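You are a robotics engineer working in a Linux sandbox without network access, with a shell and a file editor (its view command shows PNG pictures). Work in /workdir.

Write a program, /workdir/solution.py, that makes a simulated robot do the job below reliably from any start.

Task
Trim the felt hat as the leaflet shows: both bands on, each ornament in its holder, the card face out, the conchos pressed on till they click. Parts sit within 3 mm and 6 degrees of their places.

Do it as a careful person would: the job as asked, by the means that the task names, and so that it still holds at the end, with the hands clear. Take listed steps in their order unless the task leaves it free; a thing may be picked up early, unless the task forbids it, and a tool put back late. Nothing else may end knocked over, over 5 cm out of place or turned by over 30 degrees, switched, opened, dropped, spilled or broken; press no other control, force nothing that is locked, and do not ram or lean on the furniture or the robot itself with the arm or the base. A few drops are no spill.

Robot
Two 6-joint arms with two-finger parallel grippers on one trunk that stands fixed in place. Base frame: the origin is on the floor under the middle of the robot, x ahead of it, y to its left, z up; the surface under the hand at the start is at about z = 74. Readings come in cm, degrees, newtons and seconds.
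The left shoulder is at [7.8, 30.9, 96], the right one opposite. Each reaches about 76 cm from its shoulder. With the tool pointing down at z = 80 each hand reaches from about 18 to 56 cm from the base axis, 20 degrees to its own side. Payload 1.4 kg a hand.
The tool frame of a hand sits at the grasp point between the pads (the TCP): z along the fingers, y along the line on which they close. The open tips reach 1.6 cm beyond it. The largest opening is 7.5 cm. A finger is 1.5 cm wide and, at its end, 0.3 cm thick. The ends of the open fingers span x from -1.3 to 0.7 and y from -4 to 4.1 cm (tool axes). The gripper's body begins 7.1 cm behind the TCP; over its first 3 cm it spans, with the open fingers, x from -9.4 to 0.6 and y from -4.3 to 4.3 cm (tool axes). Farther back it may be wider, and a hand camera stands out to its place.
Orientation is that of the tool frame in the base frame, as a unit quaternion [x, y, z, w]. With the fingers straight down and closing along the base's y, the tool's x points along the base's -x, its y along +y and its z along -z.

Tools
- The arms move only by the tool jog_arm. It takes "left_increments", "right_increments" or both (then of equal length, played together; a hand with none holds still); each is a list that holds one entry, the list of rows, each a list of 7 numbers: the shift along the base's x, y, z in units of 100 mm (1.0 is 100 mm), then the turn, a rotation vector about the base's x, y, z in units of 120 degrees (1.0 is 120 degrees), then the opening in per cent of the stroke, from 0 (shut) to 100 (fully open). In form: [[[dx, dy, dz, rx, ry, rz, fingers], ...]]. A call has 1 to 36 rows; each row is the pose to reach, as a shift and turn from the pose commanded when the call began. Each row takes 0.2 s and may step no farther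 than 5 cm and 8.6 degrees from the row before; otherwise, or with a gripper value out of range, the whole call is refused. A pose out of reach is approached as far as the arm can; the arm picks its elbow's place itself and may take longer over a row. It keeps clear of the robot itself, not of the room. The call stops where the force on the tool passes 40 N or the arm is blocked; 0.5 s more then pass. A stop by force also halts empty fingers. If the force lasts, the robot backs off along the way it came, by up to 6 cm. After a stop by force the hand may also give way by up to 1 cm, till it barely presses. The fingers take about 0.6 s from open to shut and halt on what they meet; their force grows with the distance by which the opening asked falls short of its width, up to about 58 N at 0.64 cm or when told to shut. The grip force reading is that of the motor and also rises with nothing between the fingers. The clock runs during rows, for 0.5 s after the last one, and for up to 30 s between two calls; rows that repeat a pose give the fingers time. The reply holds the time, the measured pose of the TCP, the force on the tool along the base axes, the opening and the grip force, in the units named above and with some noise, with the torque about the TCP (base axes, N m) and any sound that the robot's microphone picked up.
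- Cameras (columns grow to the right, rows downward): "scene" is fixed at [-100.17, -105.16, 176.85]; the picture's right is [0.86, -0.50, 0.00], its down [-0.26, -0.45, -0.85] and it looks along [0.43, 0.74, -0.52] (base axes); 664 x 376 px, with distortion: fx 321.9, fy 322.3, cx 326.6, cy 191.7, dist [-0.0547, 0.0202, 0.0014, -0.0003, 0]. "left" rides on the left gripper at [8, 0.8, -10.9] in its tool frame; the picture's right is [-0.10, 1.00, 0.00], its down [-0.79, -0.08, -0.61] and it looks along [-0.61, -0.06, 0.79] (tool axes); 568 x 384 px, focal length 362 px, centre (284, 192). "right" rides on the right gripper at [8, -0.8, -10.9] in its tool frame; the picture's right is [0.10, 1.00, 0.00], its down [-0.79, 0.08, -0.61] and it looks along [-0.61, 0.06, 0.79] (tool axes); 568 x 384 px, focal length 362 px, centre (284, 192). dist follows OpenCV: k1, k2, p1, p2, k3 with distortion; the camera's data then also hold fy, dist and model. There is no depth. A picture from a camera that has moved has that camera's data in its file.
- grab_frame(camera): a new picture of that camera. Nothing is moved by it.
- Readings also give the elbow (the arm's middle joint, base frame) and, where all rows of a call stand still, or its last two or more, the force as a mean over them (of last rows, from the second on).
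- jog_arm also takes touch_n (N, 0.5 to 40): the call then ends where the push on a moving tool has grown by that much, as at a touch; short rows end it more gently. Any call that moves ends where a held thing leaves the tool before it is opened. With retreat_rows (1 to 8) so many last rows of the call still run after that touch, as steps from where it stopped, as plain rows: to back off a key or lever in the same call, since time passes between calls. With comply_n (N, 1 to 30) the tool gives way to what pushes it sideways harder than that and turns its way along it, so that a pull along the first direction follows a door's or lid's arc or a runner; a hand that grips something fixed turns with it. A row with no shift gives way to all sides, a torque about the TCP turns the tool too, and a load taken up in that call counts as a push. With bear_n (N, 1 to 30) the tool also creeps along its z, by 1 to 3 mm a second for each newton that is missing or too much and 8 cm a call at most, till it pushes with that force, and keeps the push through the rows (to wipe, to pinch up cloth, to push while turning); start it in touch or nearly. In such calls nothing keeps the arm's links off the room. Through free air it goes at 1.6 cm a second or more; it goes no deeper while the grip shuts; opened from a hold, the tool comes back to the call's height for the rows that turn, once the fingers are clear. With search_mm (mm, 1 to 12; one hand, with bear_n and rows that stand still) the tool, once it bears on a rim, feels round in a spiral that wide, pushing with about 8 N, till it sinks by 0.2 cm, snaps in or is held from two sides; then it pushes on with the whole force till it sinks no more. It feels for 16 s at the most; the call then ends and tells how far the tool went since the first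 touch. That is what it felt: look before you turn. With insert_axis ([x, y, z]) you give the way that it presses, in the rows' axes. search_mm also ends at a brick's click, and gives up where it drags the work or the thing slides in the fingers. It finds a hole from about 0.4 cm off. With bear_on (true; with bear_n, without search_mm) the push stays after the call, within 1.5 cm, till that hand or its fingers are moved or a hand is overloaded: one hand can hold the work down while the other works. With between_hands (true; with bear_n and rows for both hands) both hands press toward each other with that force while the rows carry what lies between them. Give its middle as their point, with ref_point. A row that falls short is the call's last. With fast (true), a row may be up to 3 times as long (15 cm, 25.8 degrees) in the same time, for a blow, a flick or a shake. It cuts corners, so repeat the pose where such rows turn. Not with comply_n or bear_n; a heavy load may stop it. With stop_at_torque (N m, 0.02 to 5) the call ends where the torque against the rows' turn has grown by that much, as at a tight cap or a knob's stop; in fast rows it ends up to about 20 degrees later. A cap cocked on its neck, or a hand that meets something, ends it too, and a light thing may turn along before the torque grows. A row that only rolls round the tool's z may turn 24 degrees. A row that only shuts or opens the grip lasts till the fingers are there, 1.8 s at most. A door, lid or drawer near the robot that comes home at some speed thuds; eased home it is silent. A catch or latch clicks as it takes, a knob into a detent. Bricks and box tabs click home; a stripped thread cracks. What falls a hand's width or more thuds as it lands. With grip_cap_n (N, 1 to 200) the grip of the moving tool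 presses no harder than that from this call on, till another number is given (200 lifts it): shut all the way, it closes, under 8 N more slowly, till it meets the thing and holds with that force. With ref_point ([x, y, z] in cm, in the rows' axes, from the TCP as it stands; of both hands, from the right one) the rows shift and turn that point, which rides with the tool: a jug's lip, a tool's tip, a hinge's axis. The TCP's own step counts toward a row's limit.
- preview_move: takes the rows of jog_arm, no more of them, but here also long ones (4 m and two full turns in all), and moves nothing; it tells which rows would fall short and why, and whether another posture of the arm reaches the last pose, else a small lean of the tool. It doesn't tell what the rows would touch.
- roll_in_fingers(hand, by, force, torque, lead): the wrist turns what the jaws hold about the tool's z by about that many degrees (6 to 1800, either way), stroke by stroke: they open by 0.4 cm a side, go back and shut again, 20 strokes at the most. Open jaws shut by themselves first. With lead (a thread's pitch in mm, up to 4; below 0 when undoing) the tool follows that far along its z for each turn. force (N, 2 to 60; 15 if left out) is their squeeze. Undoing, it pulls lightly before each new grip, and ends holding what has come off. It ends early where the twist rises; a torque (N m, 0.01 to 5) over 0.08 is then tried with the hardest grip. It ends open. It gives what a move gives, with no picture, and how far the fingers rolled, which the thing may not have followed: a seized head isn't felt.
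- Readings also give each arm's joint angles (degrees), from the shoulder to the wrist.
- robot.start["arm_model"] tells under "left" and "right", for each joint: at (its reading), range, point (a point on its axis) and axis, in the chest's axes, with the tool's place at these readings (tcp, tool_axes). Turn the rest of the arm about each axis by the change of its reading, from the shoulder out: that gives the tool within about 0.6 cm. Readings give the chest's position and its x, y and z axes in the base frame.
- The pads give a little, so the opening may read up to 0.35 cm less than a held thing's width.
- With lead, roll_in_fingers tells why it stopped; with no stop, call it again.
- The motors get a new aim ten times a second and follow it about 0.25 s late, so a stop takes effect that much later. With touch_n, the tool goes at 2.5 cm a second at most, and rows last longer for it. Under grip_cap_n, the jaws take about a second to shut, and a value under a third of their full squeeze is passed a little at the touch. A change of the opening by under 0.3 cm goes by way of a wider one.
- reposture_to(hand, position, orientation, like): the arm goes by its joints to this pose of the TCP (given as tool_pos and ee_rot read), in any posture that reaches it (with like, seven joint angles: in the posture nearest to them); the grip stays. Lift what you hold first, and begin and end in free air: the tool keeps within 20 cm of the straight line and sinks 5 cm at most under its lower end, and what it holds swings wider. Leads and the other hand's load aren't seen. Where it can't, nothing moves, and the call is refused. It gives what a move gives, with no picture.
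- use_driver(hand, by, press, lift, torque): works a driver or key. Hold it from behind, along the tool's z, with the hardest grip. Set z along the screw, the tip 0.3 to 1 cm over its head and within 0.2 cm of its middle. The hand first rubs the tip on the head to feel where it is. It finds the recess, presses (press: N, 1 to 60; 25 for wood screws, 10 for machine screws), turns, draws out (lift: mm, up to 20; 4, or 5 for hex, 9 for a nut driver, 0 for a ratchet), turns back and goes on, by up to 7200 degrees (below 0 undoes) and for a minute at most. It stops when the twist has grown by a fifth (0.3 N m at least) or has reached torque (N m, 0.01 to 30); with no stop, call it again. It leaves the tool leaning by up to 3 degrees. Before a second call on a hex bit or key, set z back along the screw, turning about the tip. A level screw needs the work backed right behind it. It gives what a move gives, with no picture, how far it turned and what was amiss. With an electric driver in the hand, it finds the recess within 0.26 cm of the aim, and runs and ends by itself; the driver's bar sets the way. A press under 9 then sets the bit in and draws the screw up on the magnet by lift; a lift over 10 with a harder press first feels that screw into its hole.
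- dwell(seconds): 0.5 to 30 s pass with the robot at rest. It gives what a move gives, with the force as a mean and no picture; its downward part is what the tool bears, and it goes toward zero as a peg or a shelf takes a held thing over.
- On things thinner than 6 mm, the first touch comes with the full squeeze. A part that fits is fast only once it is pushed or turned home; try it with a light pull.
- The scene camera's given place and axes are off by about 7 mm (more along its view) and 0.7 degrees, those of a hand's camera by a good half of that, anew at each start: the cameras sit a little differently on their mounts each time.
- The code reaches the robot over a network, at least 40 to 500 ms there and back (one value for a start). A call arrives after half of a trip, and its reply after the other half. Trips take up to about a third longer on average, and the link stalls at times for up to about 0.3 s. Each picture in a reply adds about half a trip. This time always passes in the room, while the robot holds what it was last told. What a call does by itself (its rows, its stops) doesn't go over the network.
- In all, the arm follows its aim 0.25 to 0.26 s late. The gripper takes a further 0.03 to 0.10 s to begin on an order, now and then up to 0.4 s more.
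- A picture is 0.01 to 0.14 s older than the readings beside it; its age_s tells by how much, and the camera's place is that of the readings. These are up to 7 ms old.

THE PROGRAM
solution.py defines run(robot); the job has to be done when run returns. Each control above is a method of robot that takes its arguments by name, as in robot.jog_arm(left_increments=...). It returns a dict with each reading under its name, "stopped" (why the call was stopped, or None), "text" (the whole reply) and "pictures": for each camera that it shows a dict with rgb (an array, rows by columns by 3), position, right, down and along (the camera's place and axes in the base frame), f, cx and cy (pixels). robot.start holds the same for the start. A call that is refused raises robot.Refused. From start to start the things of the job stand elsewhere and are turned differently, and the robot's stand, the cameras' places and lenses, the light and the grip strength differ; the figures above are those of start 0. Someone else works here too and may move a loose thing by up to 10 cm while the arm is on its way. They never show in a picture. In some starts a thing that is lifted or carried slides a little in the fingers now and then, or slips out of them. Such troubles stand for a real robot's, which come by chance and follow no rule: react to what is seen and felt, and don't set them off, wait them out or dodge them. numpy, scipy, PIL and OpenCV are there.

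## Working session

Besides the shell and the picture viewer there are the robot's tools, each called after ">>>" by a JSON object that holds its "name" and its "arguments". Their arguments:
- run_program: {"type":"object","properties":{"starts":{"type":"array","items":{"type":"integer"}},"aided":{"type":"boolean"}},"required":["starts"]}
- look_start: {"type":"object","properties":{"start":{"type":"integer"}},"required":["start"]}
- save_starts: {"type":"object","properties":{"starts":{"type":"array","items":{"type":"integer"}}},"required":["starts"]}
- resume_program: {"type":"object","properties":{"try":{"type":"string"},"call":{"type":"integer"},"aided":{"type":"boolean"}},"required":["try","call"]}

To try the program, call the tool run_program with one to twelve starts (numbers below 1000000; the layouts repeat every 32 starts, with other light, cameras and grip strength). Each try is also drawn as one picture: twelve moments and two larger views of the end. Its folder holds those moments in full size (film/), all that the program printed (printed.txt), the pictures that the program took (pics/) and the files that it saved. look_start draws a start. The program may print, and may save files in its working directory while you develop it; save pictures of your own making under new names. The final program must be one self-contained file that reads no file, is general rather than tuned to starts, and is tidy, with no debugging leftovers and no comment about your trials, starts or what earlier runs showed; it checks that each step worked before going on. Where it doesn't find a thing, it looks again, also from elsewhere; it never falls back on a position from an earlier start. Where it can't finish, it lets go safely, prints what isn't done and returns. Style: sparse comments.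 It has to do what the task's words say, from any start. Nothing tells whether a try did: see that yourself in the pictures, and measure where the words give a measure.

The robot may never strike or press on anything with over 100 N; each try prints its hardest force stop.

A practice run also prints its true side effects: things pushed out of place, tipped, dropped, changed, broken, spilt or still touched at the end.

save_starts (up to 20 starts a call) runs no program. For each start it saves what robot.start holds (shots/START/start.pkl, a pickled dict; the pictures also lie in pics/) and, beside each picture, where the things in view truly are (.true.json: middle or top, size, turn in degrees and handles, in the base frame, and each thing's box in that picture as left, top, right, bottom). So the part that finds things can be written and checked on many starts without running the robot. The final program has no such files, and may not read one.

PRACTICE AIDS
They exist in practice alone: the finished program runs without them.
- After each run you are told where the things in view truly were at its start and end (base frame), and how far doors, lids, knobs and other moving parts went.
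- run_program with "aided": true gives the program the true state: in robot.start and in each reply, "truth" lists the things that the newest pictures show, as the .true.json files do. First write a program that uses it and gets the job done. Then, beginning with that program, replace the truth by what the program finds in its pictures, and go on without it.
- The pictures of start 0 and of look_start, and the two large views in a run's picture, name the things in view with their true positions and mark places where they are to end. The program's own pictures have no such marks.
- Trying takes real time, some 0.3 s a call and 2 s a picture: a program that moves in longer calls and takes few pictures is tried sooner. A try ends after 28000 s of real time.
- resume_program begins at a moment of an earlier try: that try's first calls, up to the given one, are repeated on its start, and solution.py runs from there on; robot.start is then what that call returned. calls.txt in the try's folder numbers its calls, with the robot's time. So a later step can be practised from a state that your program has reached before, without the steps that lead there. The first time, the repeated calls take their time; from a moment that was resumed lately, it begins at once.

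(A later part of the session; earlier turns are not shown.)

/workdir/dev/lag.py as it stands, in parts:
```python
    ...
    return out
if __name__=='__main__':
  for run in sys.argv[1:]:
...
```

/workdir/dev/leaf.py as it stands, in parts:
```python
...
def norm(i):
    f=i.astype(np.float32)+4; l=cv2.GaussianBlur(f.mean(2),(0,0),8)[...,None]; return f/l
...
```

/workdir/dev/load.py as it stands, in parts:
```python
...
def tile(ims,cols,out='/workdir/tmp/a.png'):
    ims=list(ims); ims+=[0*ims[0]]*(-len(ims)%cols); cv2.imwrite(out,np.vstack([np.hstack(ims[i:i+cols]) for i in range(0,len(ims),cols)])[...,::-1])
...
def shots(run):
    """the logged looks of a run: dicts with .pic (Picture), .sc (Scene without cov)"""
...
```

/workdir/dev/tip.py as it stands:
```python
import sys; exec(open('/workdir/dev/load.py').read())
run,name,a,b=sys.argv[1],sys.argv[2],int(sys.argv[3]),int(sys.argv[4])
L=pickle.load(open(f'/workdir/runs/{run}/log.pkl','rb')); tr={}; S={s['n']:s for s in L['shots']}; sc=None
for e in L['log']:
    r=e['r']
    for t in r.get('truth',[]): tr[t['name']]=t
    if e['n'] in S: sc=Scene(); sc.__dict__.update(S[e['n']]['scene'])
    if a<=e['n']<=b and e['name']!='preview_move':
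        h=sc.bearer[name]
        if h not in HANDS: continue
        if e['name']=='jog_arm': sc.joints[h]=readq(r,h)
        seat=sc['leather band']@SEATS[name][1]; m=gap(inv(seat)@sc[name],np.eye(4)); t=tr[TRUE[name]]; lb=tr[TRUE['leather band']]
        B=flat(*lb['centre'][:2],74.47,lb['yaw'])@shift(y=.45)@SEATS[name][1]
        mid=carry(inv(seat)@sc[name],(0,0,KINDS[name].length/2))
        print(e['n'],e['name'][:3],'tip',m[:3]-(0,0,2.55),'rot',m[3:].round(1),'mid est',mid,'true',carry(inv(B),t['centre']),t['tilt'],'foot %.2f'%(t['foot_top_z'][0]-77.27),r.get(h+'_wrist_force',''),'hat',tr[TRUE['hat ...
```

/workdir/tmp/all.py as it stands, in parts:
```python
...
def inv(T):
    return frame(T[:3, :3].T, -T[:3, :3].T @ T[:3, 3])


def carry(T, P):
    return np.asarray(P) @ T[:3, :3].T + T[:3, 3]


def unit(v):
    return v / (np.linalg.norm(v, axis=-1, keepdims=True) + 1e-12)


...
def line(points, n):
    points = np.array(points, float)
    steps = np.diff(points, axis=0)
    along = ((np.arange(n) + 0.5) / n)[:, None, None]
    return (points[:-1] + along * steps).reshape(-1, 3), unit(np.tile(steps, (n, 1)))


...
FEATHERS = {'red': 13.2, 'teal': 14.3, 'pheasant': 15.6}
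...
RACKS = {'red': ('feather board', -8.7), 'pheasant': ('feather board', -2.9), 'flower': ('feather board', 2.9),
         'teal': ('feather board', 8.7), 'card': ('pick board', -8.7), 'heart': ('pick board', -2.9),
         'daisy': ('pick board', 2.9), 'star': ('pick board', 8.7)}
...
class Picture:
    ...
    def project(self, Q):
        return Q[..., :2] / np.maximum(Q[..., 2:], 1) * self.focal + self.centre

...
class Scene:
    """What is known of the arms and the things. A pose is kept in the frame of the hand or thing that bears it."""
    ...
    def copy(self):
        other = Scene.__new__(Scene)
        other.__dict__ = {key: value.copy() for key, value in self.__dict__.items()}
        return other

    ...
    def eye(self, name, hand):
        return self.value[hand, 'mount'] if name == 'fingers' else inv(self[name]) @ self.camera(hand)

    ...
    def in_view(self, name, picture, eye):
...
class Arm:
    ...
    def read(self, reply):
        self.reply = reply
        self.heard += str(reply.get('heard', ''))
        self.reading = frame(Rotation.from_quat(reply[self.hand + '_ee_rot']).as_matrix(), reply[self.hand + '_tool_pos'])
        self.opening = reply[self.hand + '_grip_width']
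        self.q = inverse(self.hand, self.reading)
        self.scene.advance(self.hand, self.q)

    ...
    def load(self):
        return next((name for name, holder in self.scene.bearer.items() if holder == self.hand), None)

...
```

View /workdir/start0/pics/000_scene.png

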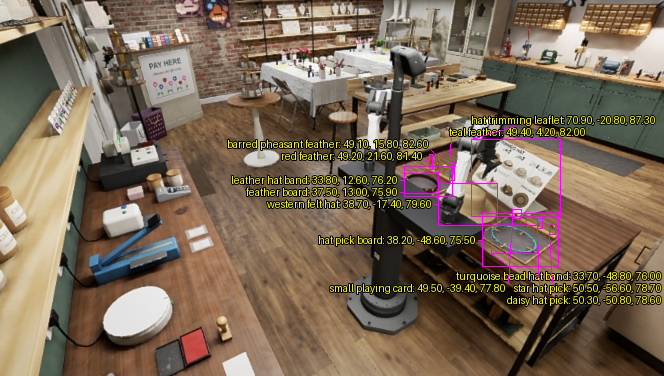

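```bash
cd /workdir && cat dev/v2.py; python3 dev/tip.py 025_start30 star 430 447;  python3 dev/tip.py 025_start30 daisy 509 533; timeout 250 python3 dev/v2.py 025_start30 star:431 star:435 star:439 daisy:510 daisy:517 daisy:526
```

```text
exec(open('/workdir/dev/load.py').read())
# usage: run name:n ... -> crops round the tip of the thing
S,L=shots(sys.argv[1]); S={s['n']:s for s in S}; out=[]; raw='raw' in sys.argv
for a in sys.argv[2:]:
    if ':' not in a: continue
    name,n=a.split(':'); s=S[int(n)]; sc=s['sc']; name={'leather':'leather band','bead':'bead band'}.get(name,name.replace('_',' '))
    u=s['pic'].project(carry(inv(sc.eye(name,s['hand'])),np.array([0,0,1.5]))); k=3
    I=cv2.resize(s['data']['rgb'],None,fx=k,fy=k,interpolation=cv2.INTER_CUBIC) if raw else overlay(sc,s['pic'],k)
    I=cv2.getRectSubPix(I,(420,450),tuple(map(float,np.clip(u,(70,75),(498,309))*k))); cv2.putText(I,a,(3,14),0,.55,(0,255,0),2); out.append(I)
tile(out,4)
430 jog tip [-0.5   0.15  2.72] rot [ 0.2 -0.2  0.2] mid est [-0.51  0.14  9.18] true [-0.49 -0.21  9.08] 1 foot 2.63 [5.4, 0.2, 0.3] hat [44.2, -9.4] -84.0
431 gra tip [-0.37 -0.18  2.66] rot [-0.2 -0.5 -0.2] mid est [-0.4  -0.17  9.12] true [-0.49 -0.21  9.08] 1 foot 2.63  hat [44.2, -9.4] -84.0
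432 jog tip [-0.47 -0.2   1.14] rot [-1.5 -0.3 -0.1] mid est [-0.49 -0.1   7.6 ] true [-0.66 -0.07  7.58] 2 foot 1.13 [-1.7, -0.6, 0.1] hat [44.2, -9.4] -84.0
433 jog tip [-0.58  0.02  1.41] rot [-0.8 -0.  -0.1] mid est [-0.58  0.08  7.87] true [-0.71  0.15  7.88] 1 foot 1.33 [4.0, 1.2, -1.2] hat [44.2, -9.4] -84.0
434 jog tip [-0.54 -0.02  1.39] rot [-0.8 -0.   0.6] mid est [-0.54  0.03  7.85] true [-0.73  0.05  7.88] 1 foot 1.43 [-2.2, -0.8, 1.2] hat [44.2, -9.4] -84.0
435 gra tip [-0.49  0.07  1.37] rot [-0.3 -0.9  0.5] mid est [-0.55  0.09  7.83] true [-0.73  0.05  7.88] 1 foot 1.43  hat [44.2, -9.4] -84.0
436 jog tip [-0.04 -0.14  0.52] rot [-1.5 -0.7  0.2] mid est [-0.08 -0.03  6.98] true [-0.35 -0.04  6.98] 2 foot 0.53 [-2.5, -0.1, 0.6] hat [44.2, -9.4] -84.0
437 jog tip [-0.25  0.1   0.58] rot [-1.  -0.1  0.3] mid est [-0.26  0.17  7.04] true [-0.52  0.11  7.08] 1 foot 0.53 [0.5, 1.4, 0.5] hat [44.2, -9.4] -84.0
438 jog tip [-0.26  0.03  0.58] rot [-1.2 -0.1  0.3] mid est [-0.27  0.11  7.04] true [-0.52  0.11  7.08] 1 foot 0.63 [3.2, 1.0, -0.1] hat [44.2, -9.4] -84.0
439 gra tip [-0.34  0.04  0.57] rot [-1.2 -0.   0.3] mid est [-0.34  0.12  7.02] true [-0.52  0.11  7.08] 1 foot 0.63  hat [44.2, -9.4] -84.0
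440 jog tip [-0.31 -0.14  0.28] rot [-1.9  1.9  0.1] mid est [-0.18 -0.    6.73] true [-0.35 -0.04  6.78] 3 foot 0.33 [-2.7, -0.6, 0.5] hat [44.2, -9.4] -84.0
441 jog tip [-0.64 -0.18  0.37] rot [-1.9  2.6  0.4] mid est [-0.46 -0.05  6.82] true [-0.56 -0.09  6.88] 3 foot 0.33 [0.6, 0.3, 0.1] hat [44.2, -9.4] -84.0
442 jog tip [-0.59 -0.16  0.36] rot [-2.   2.4  0.1] mid est [-0.42 -0.03  6.81] true [-0.54  0.01  6.88] 3 foot 0.33 [0.9, 0.0, -1.0] hat [44.2, -9.4] -84.0
443 jog tip [-0.39 -0.18 -0.16] rot [-2.3  2.5  0.5] mid est [-0.22 -0.02  6.29] true [-0.44 -0.01  6.38] 3 foot -0.17 [-2.4, -0.9, 1.4] hat [44.2, -9.4] -84.0
444 jog tip [-0.59 -0.21 -0.48] rot [-2.6  2.7  0.9] mid est [-0.41 -0.04  5.97] true [-0.59 -0.19  6.08] 4 foot -0.47 [-0.2, 0.3, 1.9] hat [44.2, -9.4] -84.0
445 jog tip [-0.56 -0.61 -1.36] rot [-2.6  2.7  0.8] mid est [-0.38 -0.43  5.09] true [-0.66 -0.48  5.18] 4 foot -1.37 [2.9, 0.8, 0.1] hat [44.2, -9.4] -84.0
446 jog tip [-0.55 -0.29 -1.93] rot [-2.3  2.5  0.9] mid est [-0.38 -0.14  4.52] true [-0.59 -0.19  4.58] 4 foot -1.97 [-1.0, -0.7, 1.8] hat [44.2, -9.4] -84.0
447 jog tip [-0.57  0.1  -2.2 ] rot [-1.7  2.5  0.8] mid est [-0.4   0.22  4.26] true [-0.76  0.05  4.38] 3 foot -2.17 [-0.6, -0.3, 2.4] hat [44.2, -9.4] -83.0
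509 jog tip [-0.63 -0.1   2.46] rot [ 0.  -0.2  0. ] mid est [-0.64 -0.1   8.87] true [-0.61 -0.34  8.98] 1 foot 2.53 [7.0, 0.7, 0.3] hat [44.2, -9.4] -83.0
510 gra tip [-0.56 -0.36  2.4 ] rot [-0.4 -0.3 -0.1] mid est [-0.58 -0.34  8.82] true [-0.61 -0.34  8.98] 1 foot 2.53  hat [44.2, -9.4] -83.0
511 jog tip [-0.44 -0.2   1.1 ] rot [-0.9 -0.1 -0.2] mid est [-0.45 -0.14  7.51] true [-0.53 -0.16  7.68] 1 foot 1.33 [-2.6, -0.6, 0.9] hat [44.2, -9.4] -83.0
512 jog tip [-0.4  -0.    1.27] rot [-0.3 -0.1 -0.4] mid est [-0.41  0.02  7.68] true [-0.57 -0.03  7.78] 1 foot 1.43 [3.4, 0.5, -2.2] hat [44.2, -9.4] -83.0
513 gra tip [-0.19  0.1   1.29] rot [ 0.3 -2.1 -0.2] mid est [-0.34  0.08  7.71] true [-0.53  0.06  7.88] 1 foot 1.53  hat [44.2, -9.4] -83.0
514 jog tip [ 0.11 -0.07  0.72] rot [ 0.1 -0.9 -0.3] mid est [ 0.05 -0.07  7.13] true [-0.26 -0.07  7.38] 1 foot 0.93 [-2.9, 0.3, 1.2] hat [44.2, -9.4] -83.0
515 jog tip [-0.12  0.19  0.64] rot [ 0.5 -0.3 -0. ] mid est [-0.15  0.16  7.06] true [-0.4   0.11  7.28] 1 foot 0.83 [-2.2, -0.1, 2.2] hat [44.2, -9.4] -83.0
516 jog tip [-0.28 -0.1   0.42] rot [-0.2 -0.1 -0. ] mid est [-0.29 -0.08  6.84] true [-0.48 -0.07  6.98] 2 foot 0.63 [-3.1, -0.7, 0.6] hat [44.2, -9.4] -83.0
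517 gra tip [-0.14 -0.04  0.44] rot [ 0.1 -0.9 -0. ] mid est [-0.21 -0.04  6.85] true [-0.48 -0.07  6.98] 2 foot 0.63  hat [44.2, -9.4] -83.0
518 jog tip [-0.17 -0.09  0.46] rot [-0.1 -0.9 -0. ] mid est [-0.23 -0.08  6.87] true [-0.53 -0.16  6.98] 2 foot 0.63 [-3.7, -0.6, -1.2] hat [44.2, -9.4] -83.0
519 jog tip [-0.13 -0.02  0.25] rot [-0. -1.  0.] mid est [-0.19 -0.02  6.66] true [-0.48 -0.07  6.88] 2 foot 0.43 [-4.2, 0.6, 0.3] hat [44.2, -9.4] -83.0
520 jog tip [ 0.04 -0.15 -0.26] rot [-0.4 -0.  -0.3] mid est [ 0.04 -0.12  6.15] true [-0.34 -0.25  6.28] 3 foot -0.17 [-4.4, -0.7, 1.3] hat [44.2, -9.4] -83.0
521 jog tip [-0.08 -0.1  -0.31] rot [-0.4  0.1  0.2] mid est [-0.07 -0.08  6.11] true [-0.3  -0.16  6.28] 3 foot -0.17 [-6.5, -0.7, 4.9] hat [44.2, -9.4] -83.0
522 jog tip [-0.01 -0.11 -0.32] rot [-0.4 -0.   0.2] mid est [-0.01 -0.08  6.09] true [-0.3  -0.16  6.28] 3 foot -0.17 [-4.9, -1.3, 4.3] hat [44.2, -9.4] -83.0
523 jog tip [-0.12 -0.29  0.27] rot [-0.4  0.4  0.1] mid est [-0.09 -0.26  6.69] true [-0.48 -0.3   6.78] 3 foot 0.33 [0.9, 0.2, -2.9] hat [44.2, -9.4] -83.0
524 jog tip [-0.16 -0.2   0.47] rot [-0.1  0.6  0.1] mid est [-0.12 -0.19  6.88] true [-0.48 -0.3   6.98] 3 foot 0.53 [1.6, 0.6, -2.7] hat [44.2, -9.4] -83.0
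525 jog tip [-0.24  0.03  0.46] rot [0.3 0.8 0.1] mid est [-0.19  0.    6.87] true [-0.62 -0.12  6.98] 3 foot 0.53 [0.3, 0.8, -0.8] hat [44.2, -9.4] -83.0
526 gra tip [-0.3  -0.08  0.41] rot [0.2 0.8 0. ] mid est [-0.24 -0.1   6.82] true [-0.62 -0.12  7.08] 3 foot 0.53  hat [44.2, -9.4] -83.0
527 jog tip [-0.45 -0.02  0.41] rot [0.3 1.3 0. ] mid est [-0.36 -0.03  6.82] true [-0.66  0.01  7.08] 3 foot 0.63 [-2.8, 0.3, 1.1] hat [44.2, -9.4] -83.0
528 jog tip [-0.5  -0.04  0.35] rot [0.2 1.4 0. ] mid est [-0.41 -0.05  6.76] true [-0.66  0.01  6.98] 4 foot 0.53 [-4.0, -0.8, 0.9] hat [44.2, -9.4] -83.0
529 jog tip [-0.55 -0.08  0.38] rot [0.2 1.5 0.4] mid est [-0.44 -0.09  6.79] true [-0.71 -0.08  6.98] 4 foot 0.53 [-2.0, 0.1, -1.4] hat [44.2, -9.4] -83.0
530 jog tip [-0.38 -0.38 -0.33] rot [-0.6  2.6 -0.3] mid est [-0.21 -0.34  6.08] true [-0.52 -0.39  6.28] 5 foot -0.17 [-4.7, -0.2, 0.0] hat [44.2, -9.4] -83.0
531 jog tip [-0.52 -0.3  -1.02] rot [-0.8  2.9 -0.2] mid est [-0.33 -0.25  5.39] true [-0.57 -0.25  5.68] 5 foot -0.87 [-5.5, -0.5, -0.4] hat [44.2, -9.4] -83.0
532 jog tip [-0.53 -0.24 -1.9 ] rot [-1.   3.1  0.2] mid est [-0.33 -0.17  4.51] true [-0.53 -0.16  4.78] 6 foot -1.67 [-5.0, 0.1, 1.7] hat [44.2, -9.4] -83.0
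533 jog tip [-0.59 -0.43 -2.63] rot [-1.8  3.4  0.1] mid est [-0.36 -0.31  3.78] true [-0.61 -0.34  3.98] 6 foot -2.47 [-6.0, -0.5, 0.6] hat [44.2, -9.4] -83.0
```

View /workdir/tmp/a.png

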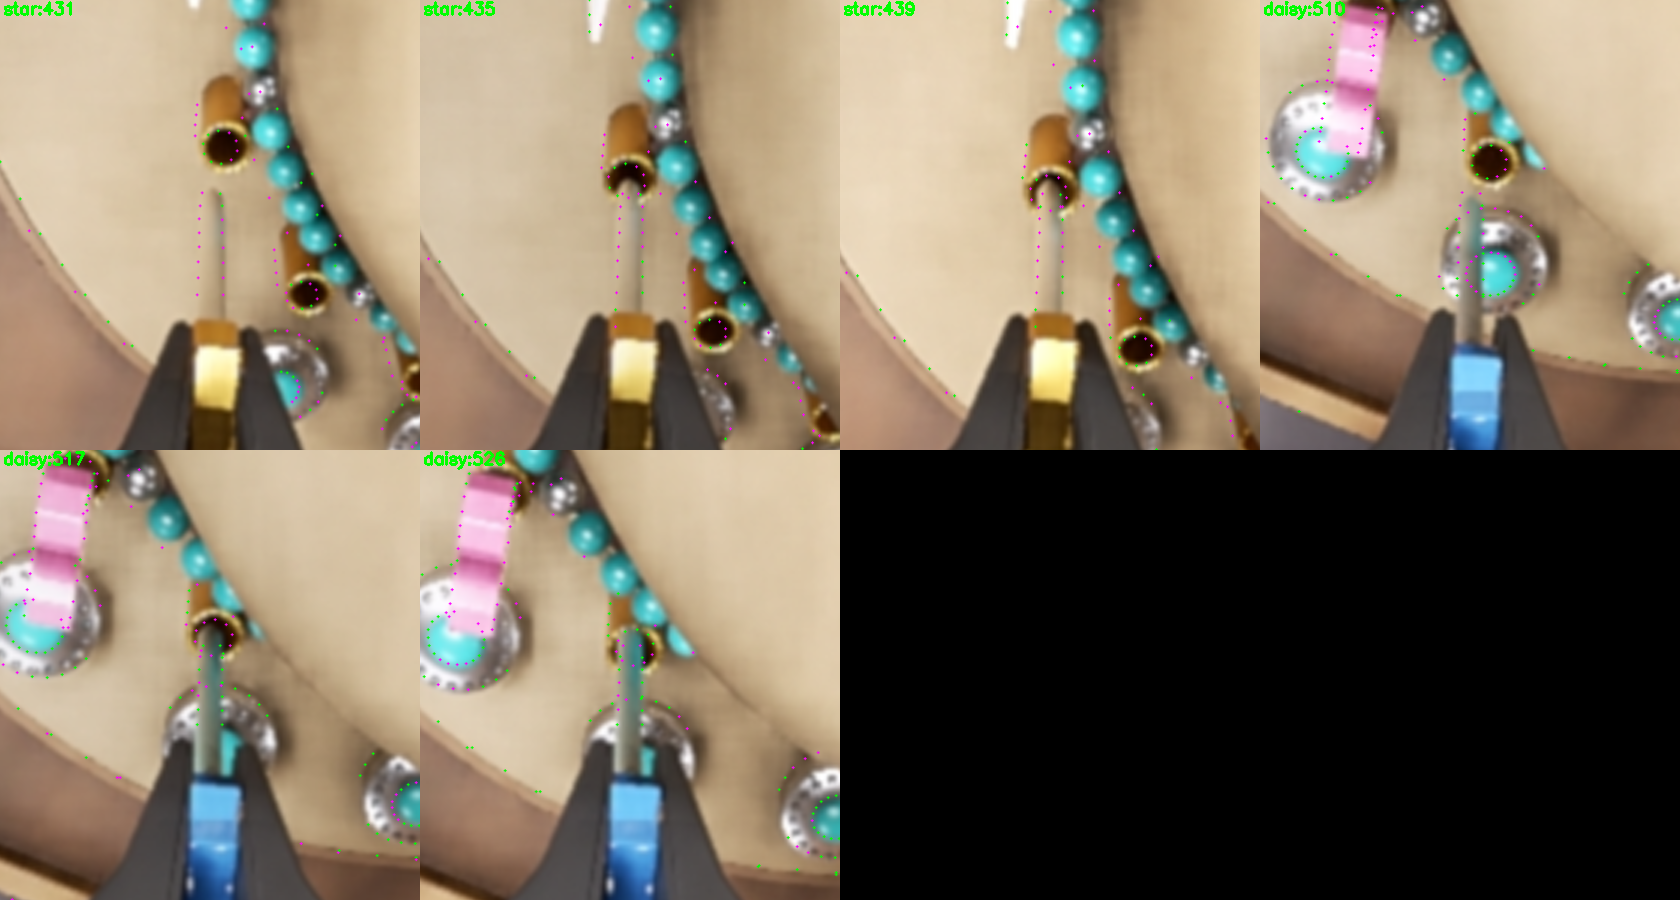

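```bash
cd /workdir && ls runs | tail -22 && cat > dev/held.py <<'E'
exec(open('/workdir/dev/load.py').read())
# cache of in-hand looks
def held_shots(runs,names):
    out=[]
    for run in runs:
        S,L=shots(run)
        for s in S:
            sc=s['sc']
            for n in names:
                if sc.bearer.get(n)==s['hand']:
                    out.append(dict(run=run,n=s['n'],name=n,hand=s['hand'],data=s['data'],q=s['q'],opening=s['opening'],scene=s['scene'],tr=s['tr'],counts=s['counts']))
    return out
def revive(s):
    sc=Scene(); sc.__dict__.update({k:v.copy() for k,v in s['scene'].items()}); sc.cov=sc.cov.astype(float)
    return sc,Picture(s['hand'],s['data'],s['q'],s['opening'])
if __name__=='__main__':
    H=held_shots(sys.argv[2:],list(RACKS)); pickle.dump(H,open(sys.argv[1],'wb')); print(len(H))
E
export OMP_NUM_THREADS=1; timeout 500 python3 dev/held.py tmp/held25.pkl 025_start3 025_start7 025_start8 025_start30
cat > tmp/v.py <<'E'
exec(open('/workdir/dev/held.py').read().split("if __name__")[0])
H=pickle.load(open('/workdir/tmp/held25.pkl','rb')); names=sys.argv[1].split(','); rows=[]
for key,g in itertools.groupby(H,key=lambda s:(s['run'],s['name'])):
    if key[1] not in names: continue
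    ims=[]
    for s in list(g)[:5]:
        sc,p=revive(s); u=p.project(carry(inv(sc.eye(s['name'],s['hand'])),np.array([0,0,0.]))); k=4
        I=cv2.resize(s['data']['rgb'],None,fx=k,fy=k,interpolation=cv2.INTER_CUBIC)
        I=cv2.getRectSubPix(I,(150,200),tuple(map(float,(u+.5+(0,6))*k-.5))); cv2.line(I,(0,76),(12,76),(255,0,0),1); cv2.line(I,(75,0),(75,12),(255,0,0),1)
        cv2.putText(I,'%s %d'%(key[0][9:],s['n']),(3,195),0,.45,(0,255,0),1); ims.append(I)
    rows+=ims+[0*ims[0]]*(5-len(ims))
tile(rows,10)
E
python3 tmp/v.py star,heart,daisy
```

```text
010_start1
011_start10
011_start7
012_start7
013_start0
014_start7
015_start3
015_start7
016_start7
017_start7
018_start7
019_start36
019_start7
020_start7
021_start7
022_start7
023_start7
024_start7
025_start3
025_start30
025_start7
025_start8
128
```

View /workdir/tmp/a.png

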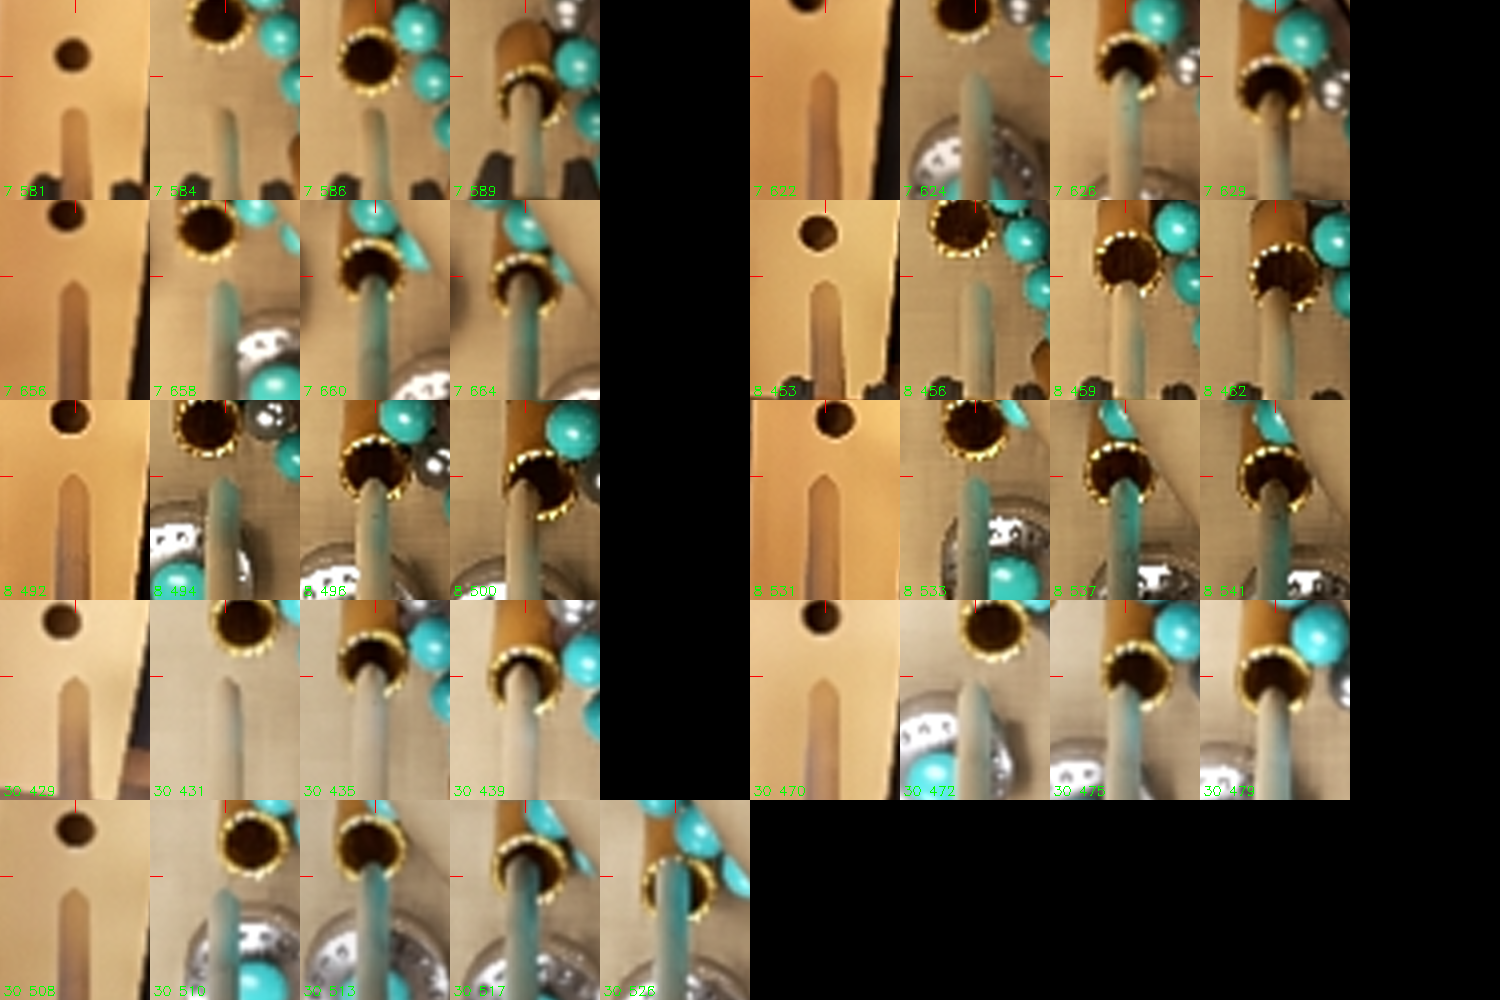

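```bash
cd /workdir && export OMP_NUM_THREADS=1; python3 tmp/v.py red,teal,pheasant,flower
```

```text
(no output)
```

View /workdir/tmp/a.png

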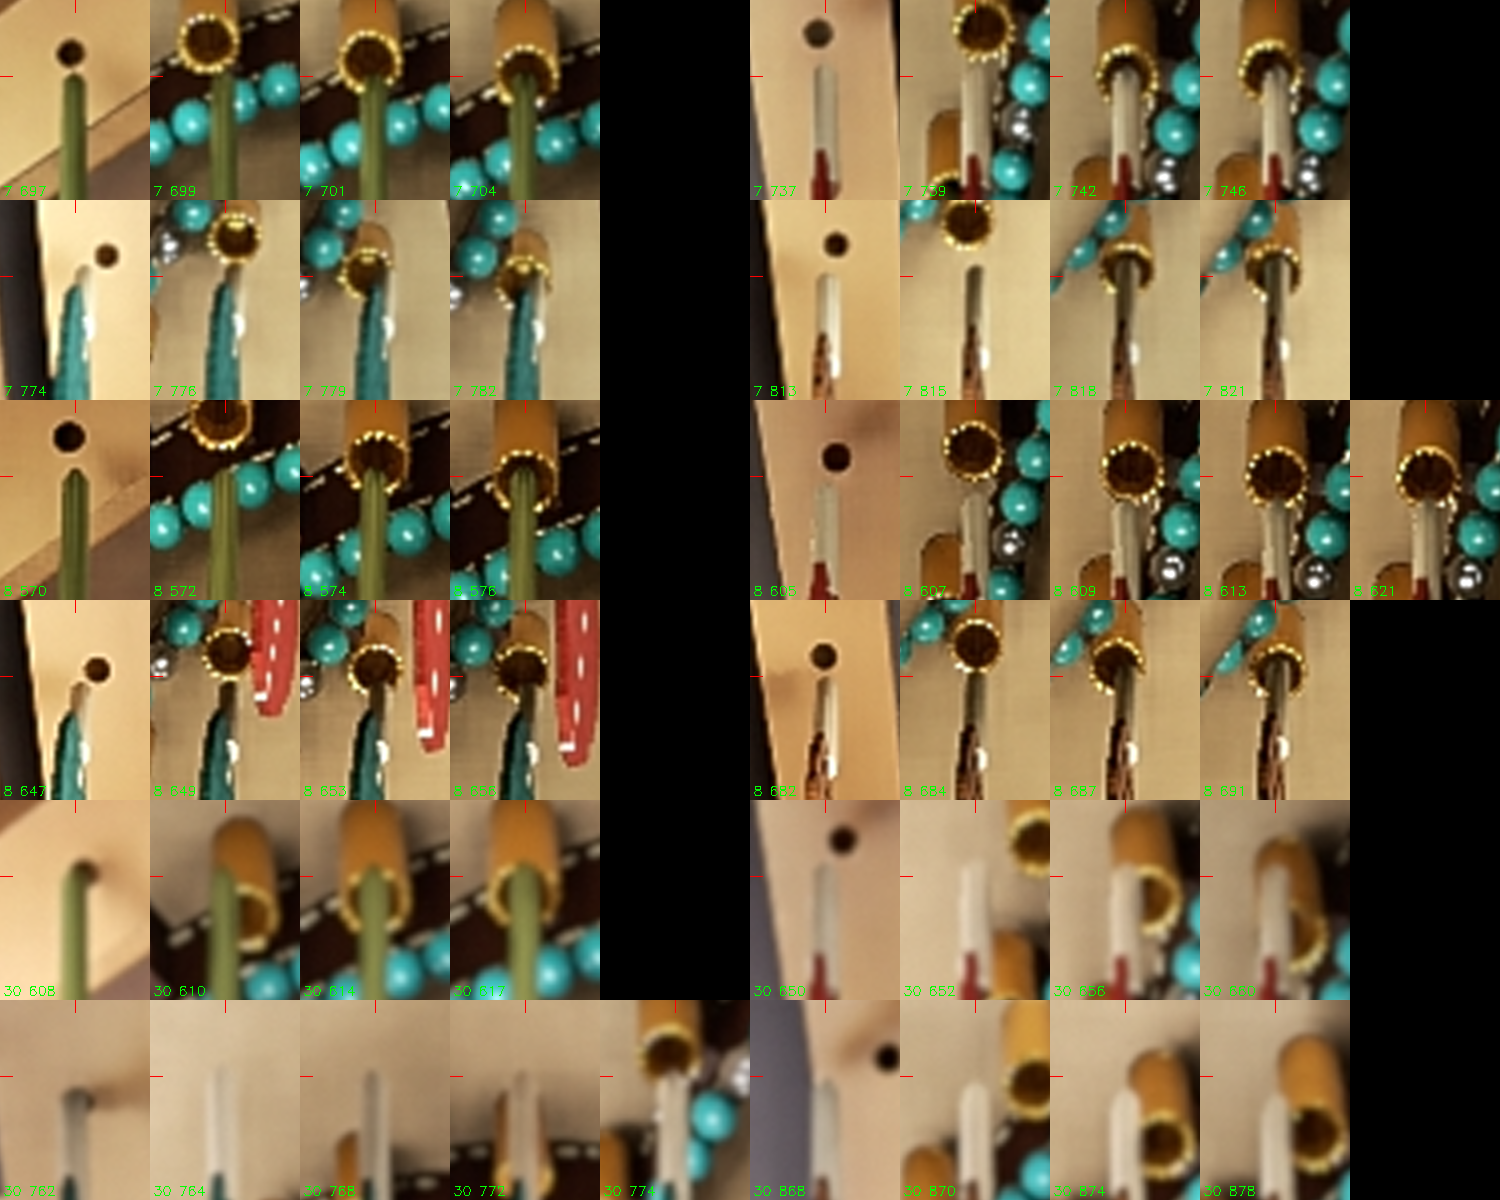

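```bash
cd /workdir && export OMP_NUM_THREADS=1; cat > tmp/tipf.py <<'E'
exec(open('/workdir/dev/held.py').read().split("if __name__")[0])
ALONG,ACROSS=np.arange(-24,40.1,0.5),np.arange(-12,12.1,0.5)
def stem_ends(p,tip,way,half,length,g0=0.02,g1=0.06,sig=0.0):
    across=np.array([way[1],-way[0]])
    at=(tip+ALONG[:,None,None]*way+ACROSS[:,None]*across).astype(np.float32)
    patch=np.log(cv2.remap(p.rgb,at[...,0],at[...,1],cv2.INTER_CUBIC,borderMode=cv2.BORDER_REPLICATE).clip(0)+25)
    gs,gt=np.gradient(patch,0.5,axis=(0,1))
    def ev(angle):
        c,s=np.cos(angle),np.sin(angle)
        n,t=np.linalg.norm(c*gt+s*gs,axis=2),np.linalg.norm(c*gs-s*gt,axis=2)
        return np.tanh(n/g0/2)*(n/(n+t+0.01))**2, n
    def at_(M,s,t): return cv2.warpAffine(M,np.array([[1,0,-2*t],[0,1,-2*s]],float),M.shape[::-1],borderMode=cv2.BORDER_REPLICATE)
    def ridge(angle):
        e,n=ev(angle); c,s=np.cos(angle),np.sin(angle)
        return e*np.clip(n/(np.maximum(at_(n,s,c),at_(n,-s,-c))+1e-4),0,1)**2
    side=ridge(0)
    both=(at_(side,0,half)+at_(side,0,-half))/2
    body=np.mean([at_(both,s,0) for s in np.arange(half,length,1)],0)
    beyond=np.mean([at_(both,s,0) for s in np.arange(-4,0.1,1)],0)
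    cap=np.mean([at_(ridge(a),half*1.15*(1-np.sin(a)*1.0)*1,-half*np.cos(a)*(0.55+0.45*abs(np.cos(a)))) for a in np.radians([30,50,70,90,110,130,150])],0)
    cross=np.tanh(np.linalg.norm(cv2.blur(gs,(int(2*half)|1,1)),axis=2)/g1/2)
    cut=np.max([at_(cross,s,0) for s in np.arange(half+1,max(min(length,12),half+2),1)],0)
    return body,beyond,cap,cut
def geom(sc,p,name):
    E=inv(sc.eye(name,p.hand)); Q=carry(E,[(0,0,0),(0,0,3.5 if name in FEATHERS else 5)]); u=p.project(Q)
    edges=sc.in_view(name,p,inv(E)); st=edges[(edges[:,18]==0.19)]
    top=st[:,2].max() if len(st) else 1
    L=np.linalg.norm(p.project(carry(E,(0,0,top)))-u[0])
    return u[0],unit(u[1]-u[0]),0.19*p.focal/Q[0,2],np.clip(L,6,16)
if __name__=='__main__':
  H=pickle.load(open('/workdir/tmp/held25.pkl','rb')); names=sys.argv[1].split(','); rows=[]
  for key,g in itertools.groupby(H,key=lambda s:(s['run'],s['name'])):
    if key[1] not in names: continue
    ims=[]; acc=0; G=None
    for s in list(g)[:5]:
        sc,p=revive(s); G=G or geom(sc,p,s['name']); u,way,half,L=G
        body,beyond,cap,cut=stem_ends(p,*G); score=body-0.6*beyond+1.2*cap-0.5*cut
        prior=-0.5*(ALONG[:,None]/14)**2*.5-0.5*(ACROSS/4)**2*.5
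        acc=0.8*acc+score; k=4
        I=cv2.resize(s['data']['rgb'],None,fx=k,fy=k,interpolation=cv2.INTER_CUBIC)
        txt=''
        for M,col in ((score,(255,0,255)),(acc,(0,255,0))):
            i,j=np.unravel_index((M+prior).argmax(),M.shape); v=u+ALONG[i]*way+ACROSS[j]*np.array([way[1],-way[0]])
            c=np.rint((v+.5)*k-.5).astype(int); d=1 if col[0] else -1
            cv2.line(I,(c[0]+d*8,c[1]),(c[0]+d*30,c[1]),col,1); cv2.line(I,(c[0],c[1]-(8 if d>0 else 20)),(c[0],c[1]-(20 if d>0 else 32)),col,1); txt+='%.1f '%M[i,j]
        I=cv2.getRectSubPix(I,(150,200),tuple(map(float,(u+.5+(0,6))*k-.5)))
        cv2.putText(I,'%s %d '%(key[0][9:],s['n'])+txt,(3,195),0,.42,(0,255,0),1); ims.append(I)
    print(key,np.round(G[2:],1))
    rows+=ims+[0*ims[0]]*(5-len(ims))
  tile(rows,10,'/workdir/tmp/%s.png'%sys.argv[2])
E
python3 tmp/tipf.py star,heart,daisy a; python3 tmp/tipf.py red,teal,pheasant,flower b
```

```text
('025_start7', 'star') [ 3.4 16. ]
('025_start7', 'heart') [ 3.6 16. ]
('025_start7', 'daisy') [ 3.5 16. ]
('025_start8', 'star') [ 3.5 16. ]
('025_start8', 'heart') [ 3.6 16. ]
('025_start8', 'daisy') [ 3.6 16. ]
('025_start30', 'star') [ 3.6 16. ]
('025_start30', 'heart') [ 3.7 16. ]
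('025_start30', 'daisy') [ 3.7 16. ]
('025_start7', 'flower') [ 3. 16.]
('025_start7', 'red') [ 3. 16.]
('025_start7', 'teal') [ 2.6 11.9]
('025_start7', 'pheasant') [ 2.7 16. ]
('025_start8', 'flower') [ 3.2 16. ]
('025_start8', 'red') [ 3. 16.]
('025_start8', 'teal') [ 2.7 14.5]
('025_start8', 'pheasant') [ 2.7 16. ]
('025_start30', 'flower') [ 3.4 16. ]
('025_start30', 'red') [ 3.2 16. ]
('025_start30', 'teal') [ 3.2 16. ]
('025_start30', 'pheasant') [ 3.1 16. ]
```

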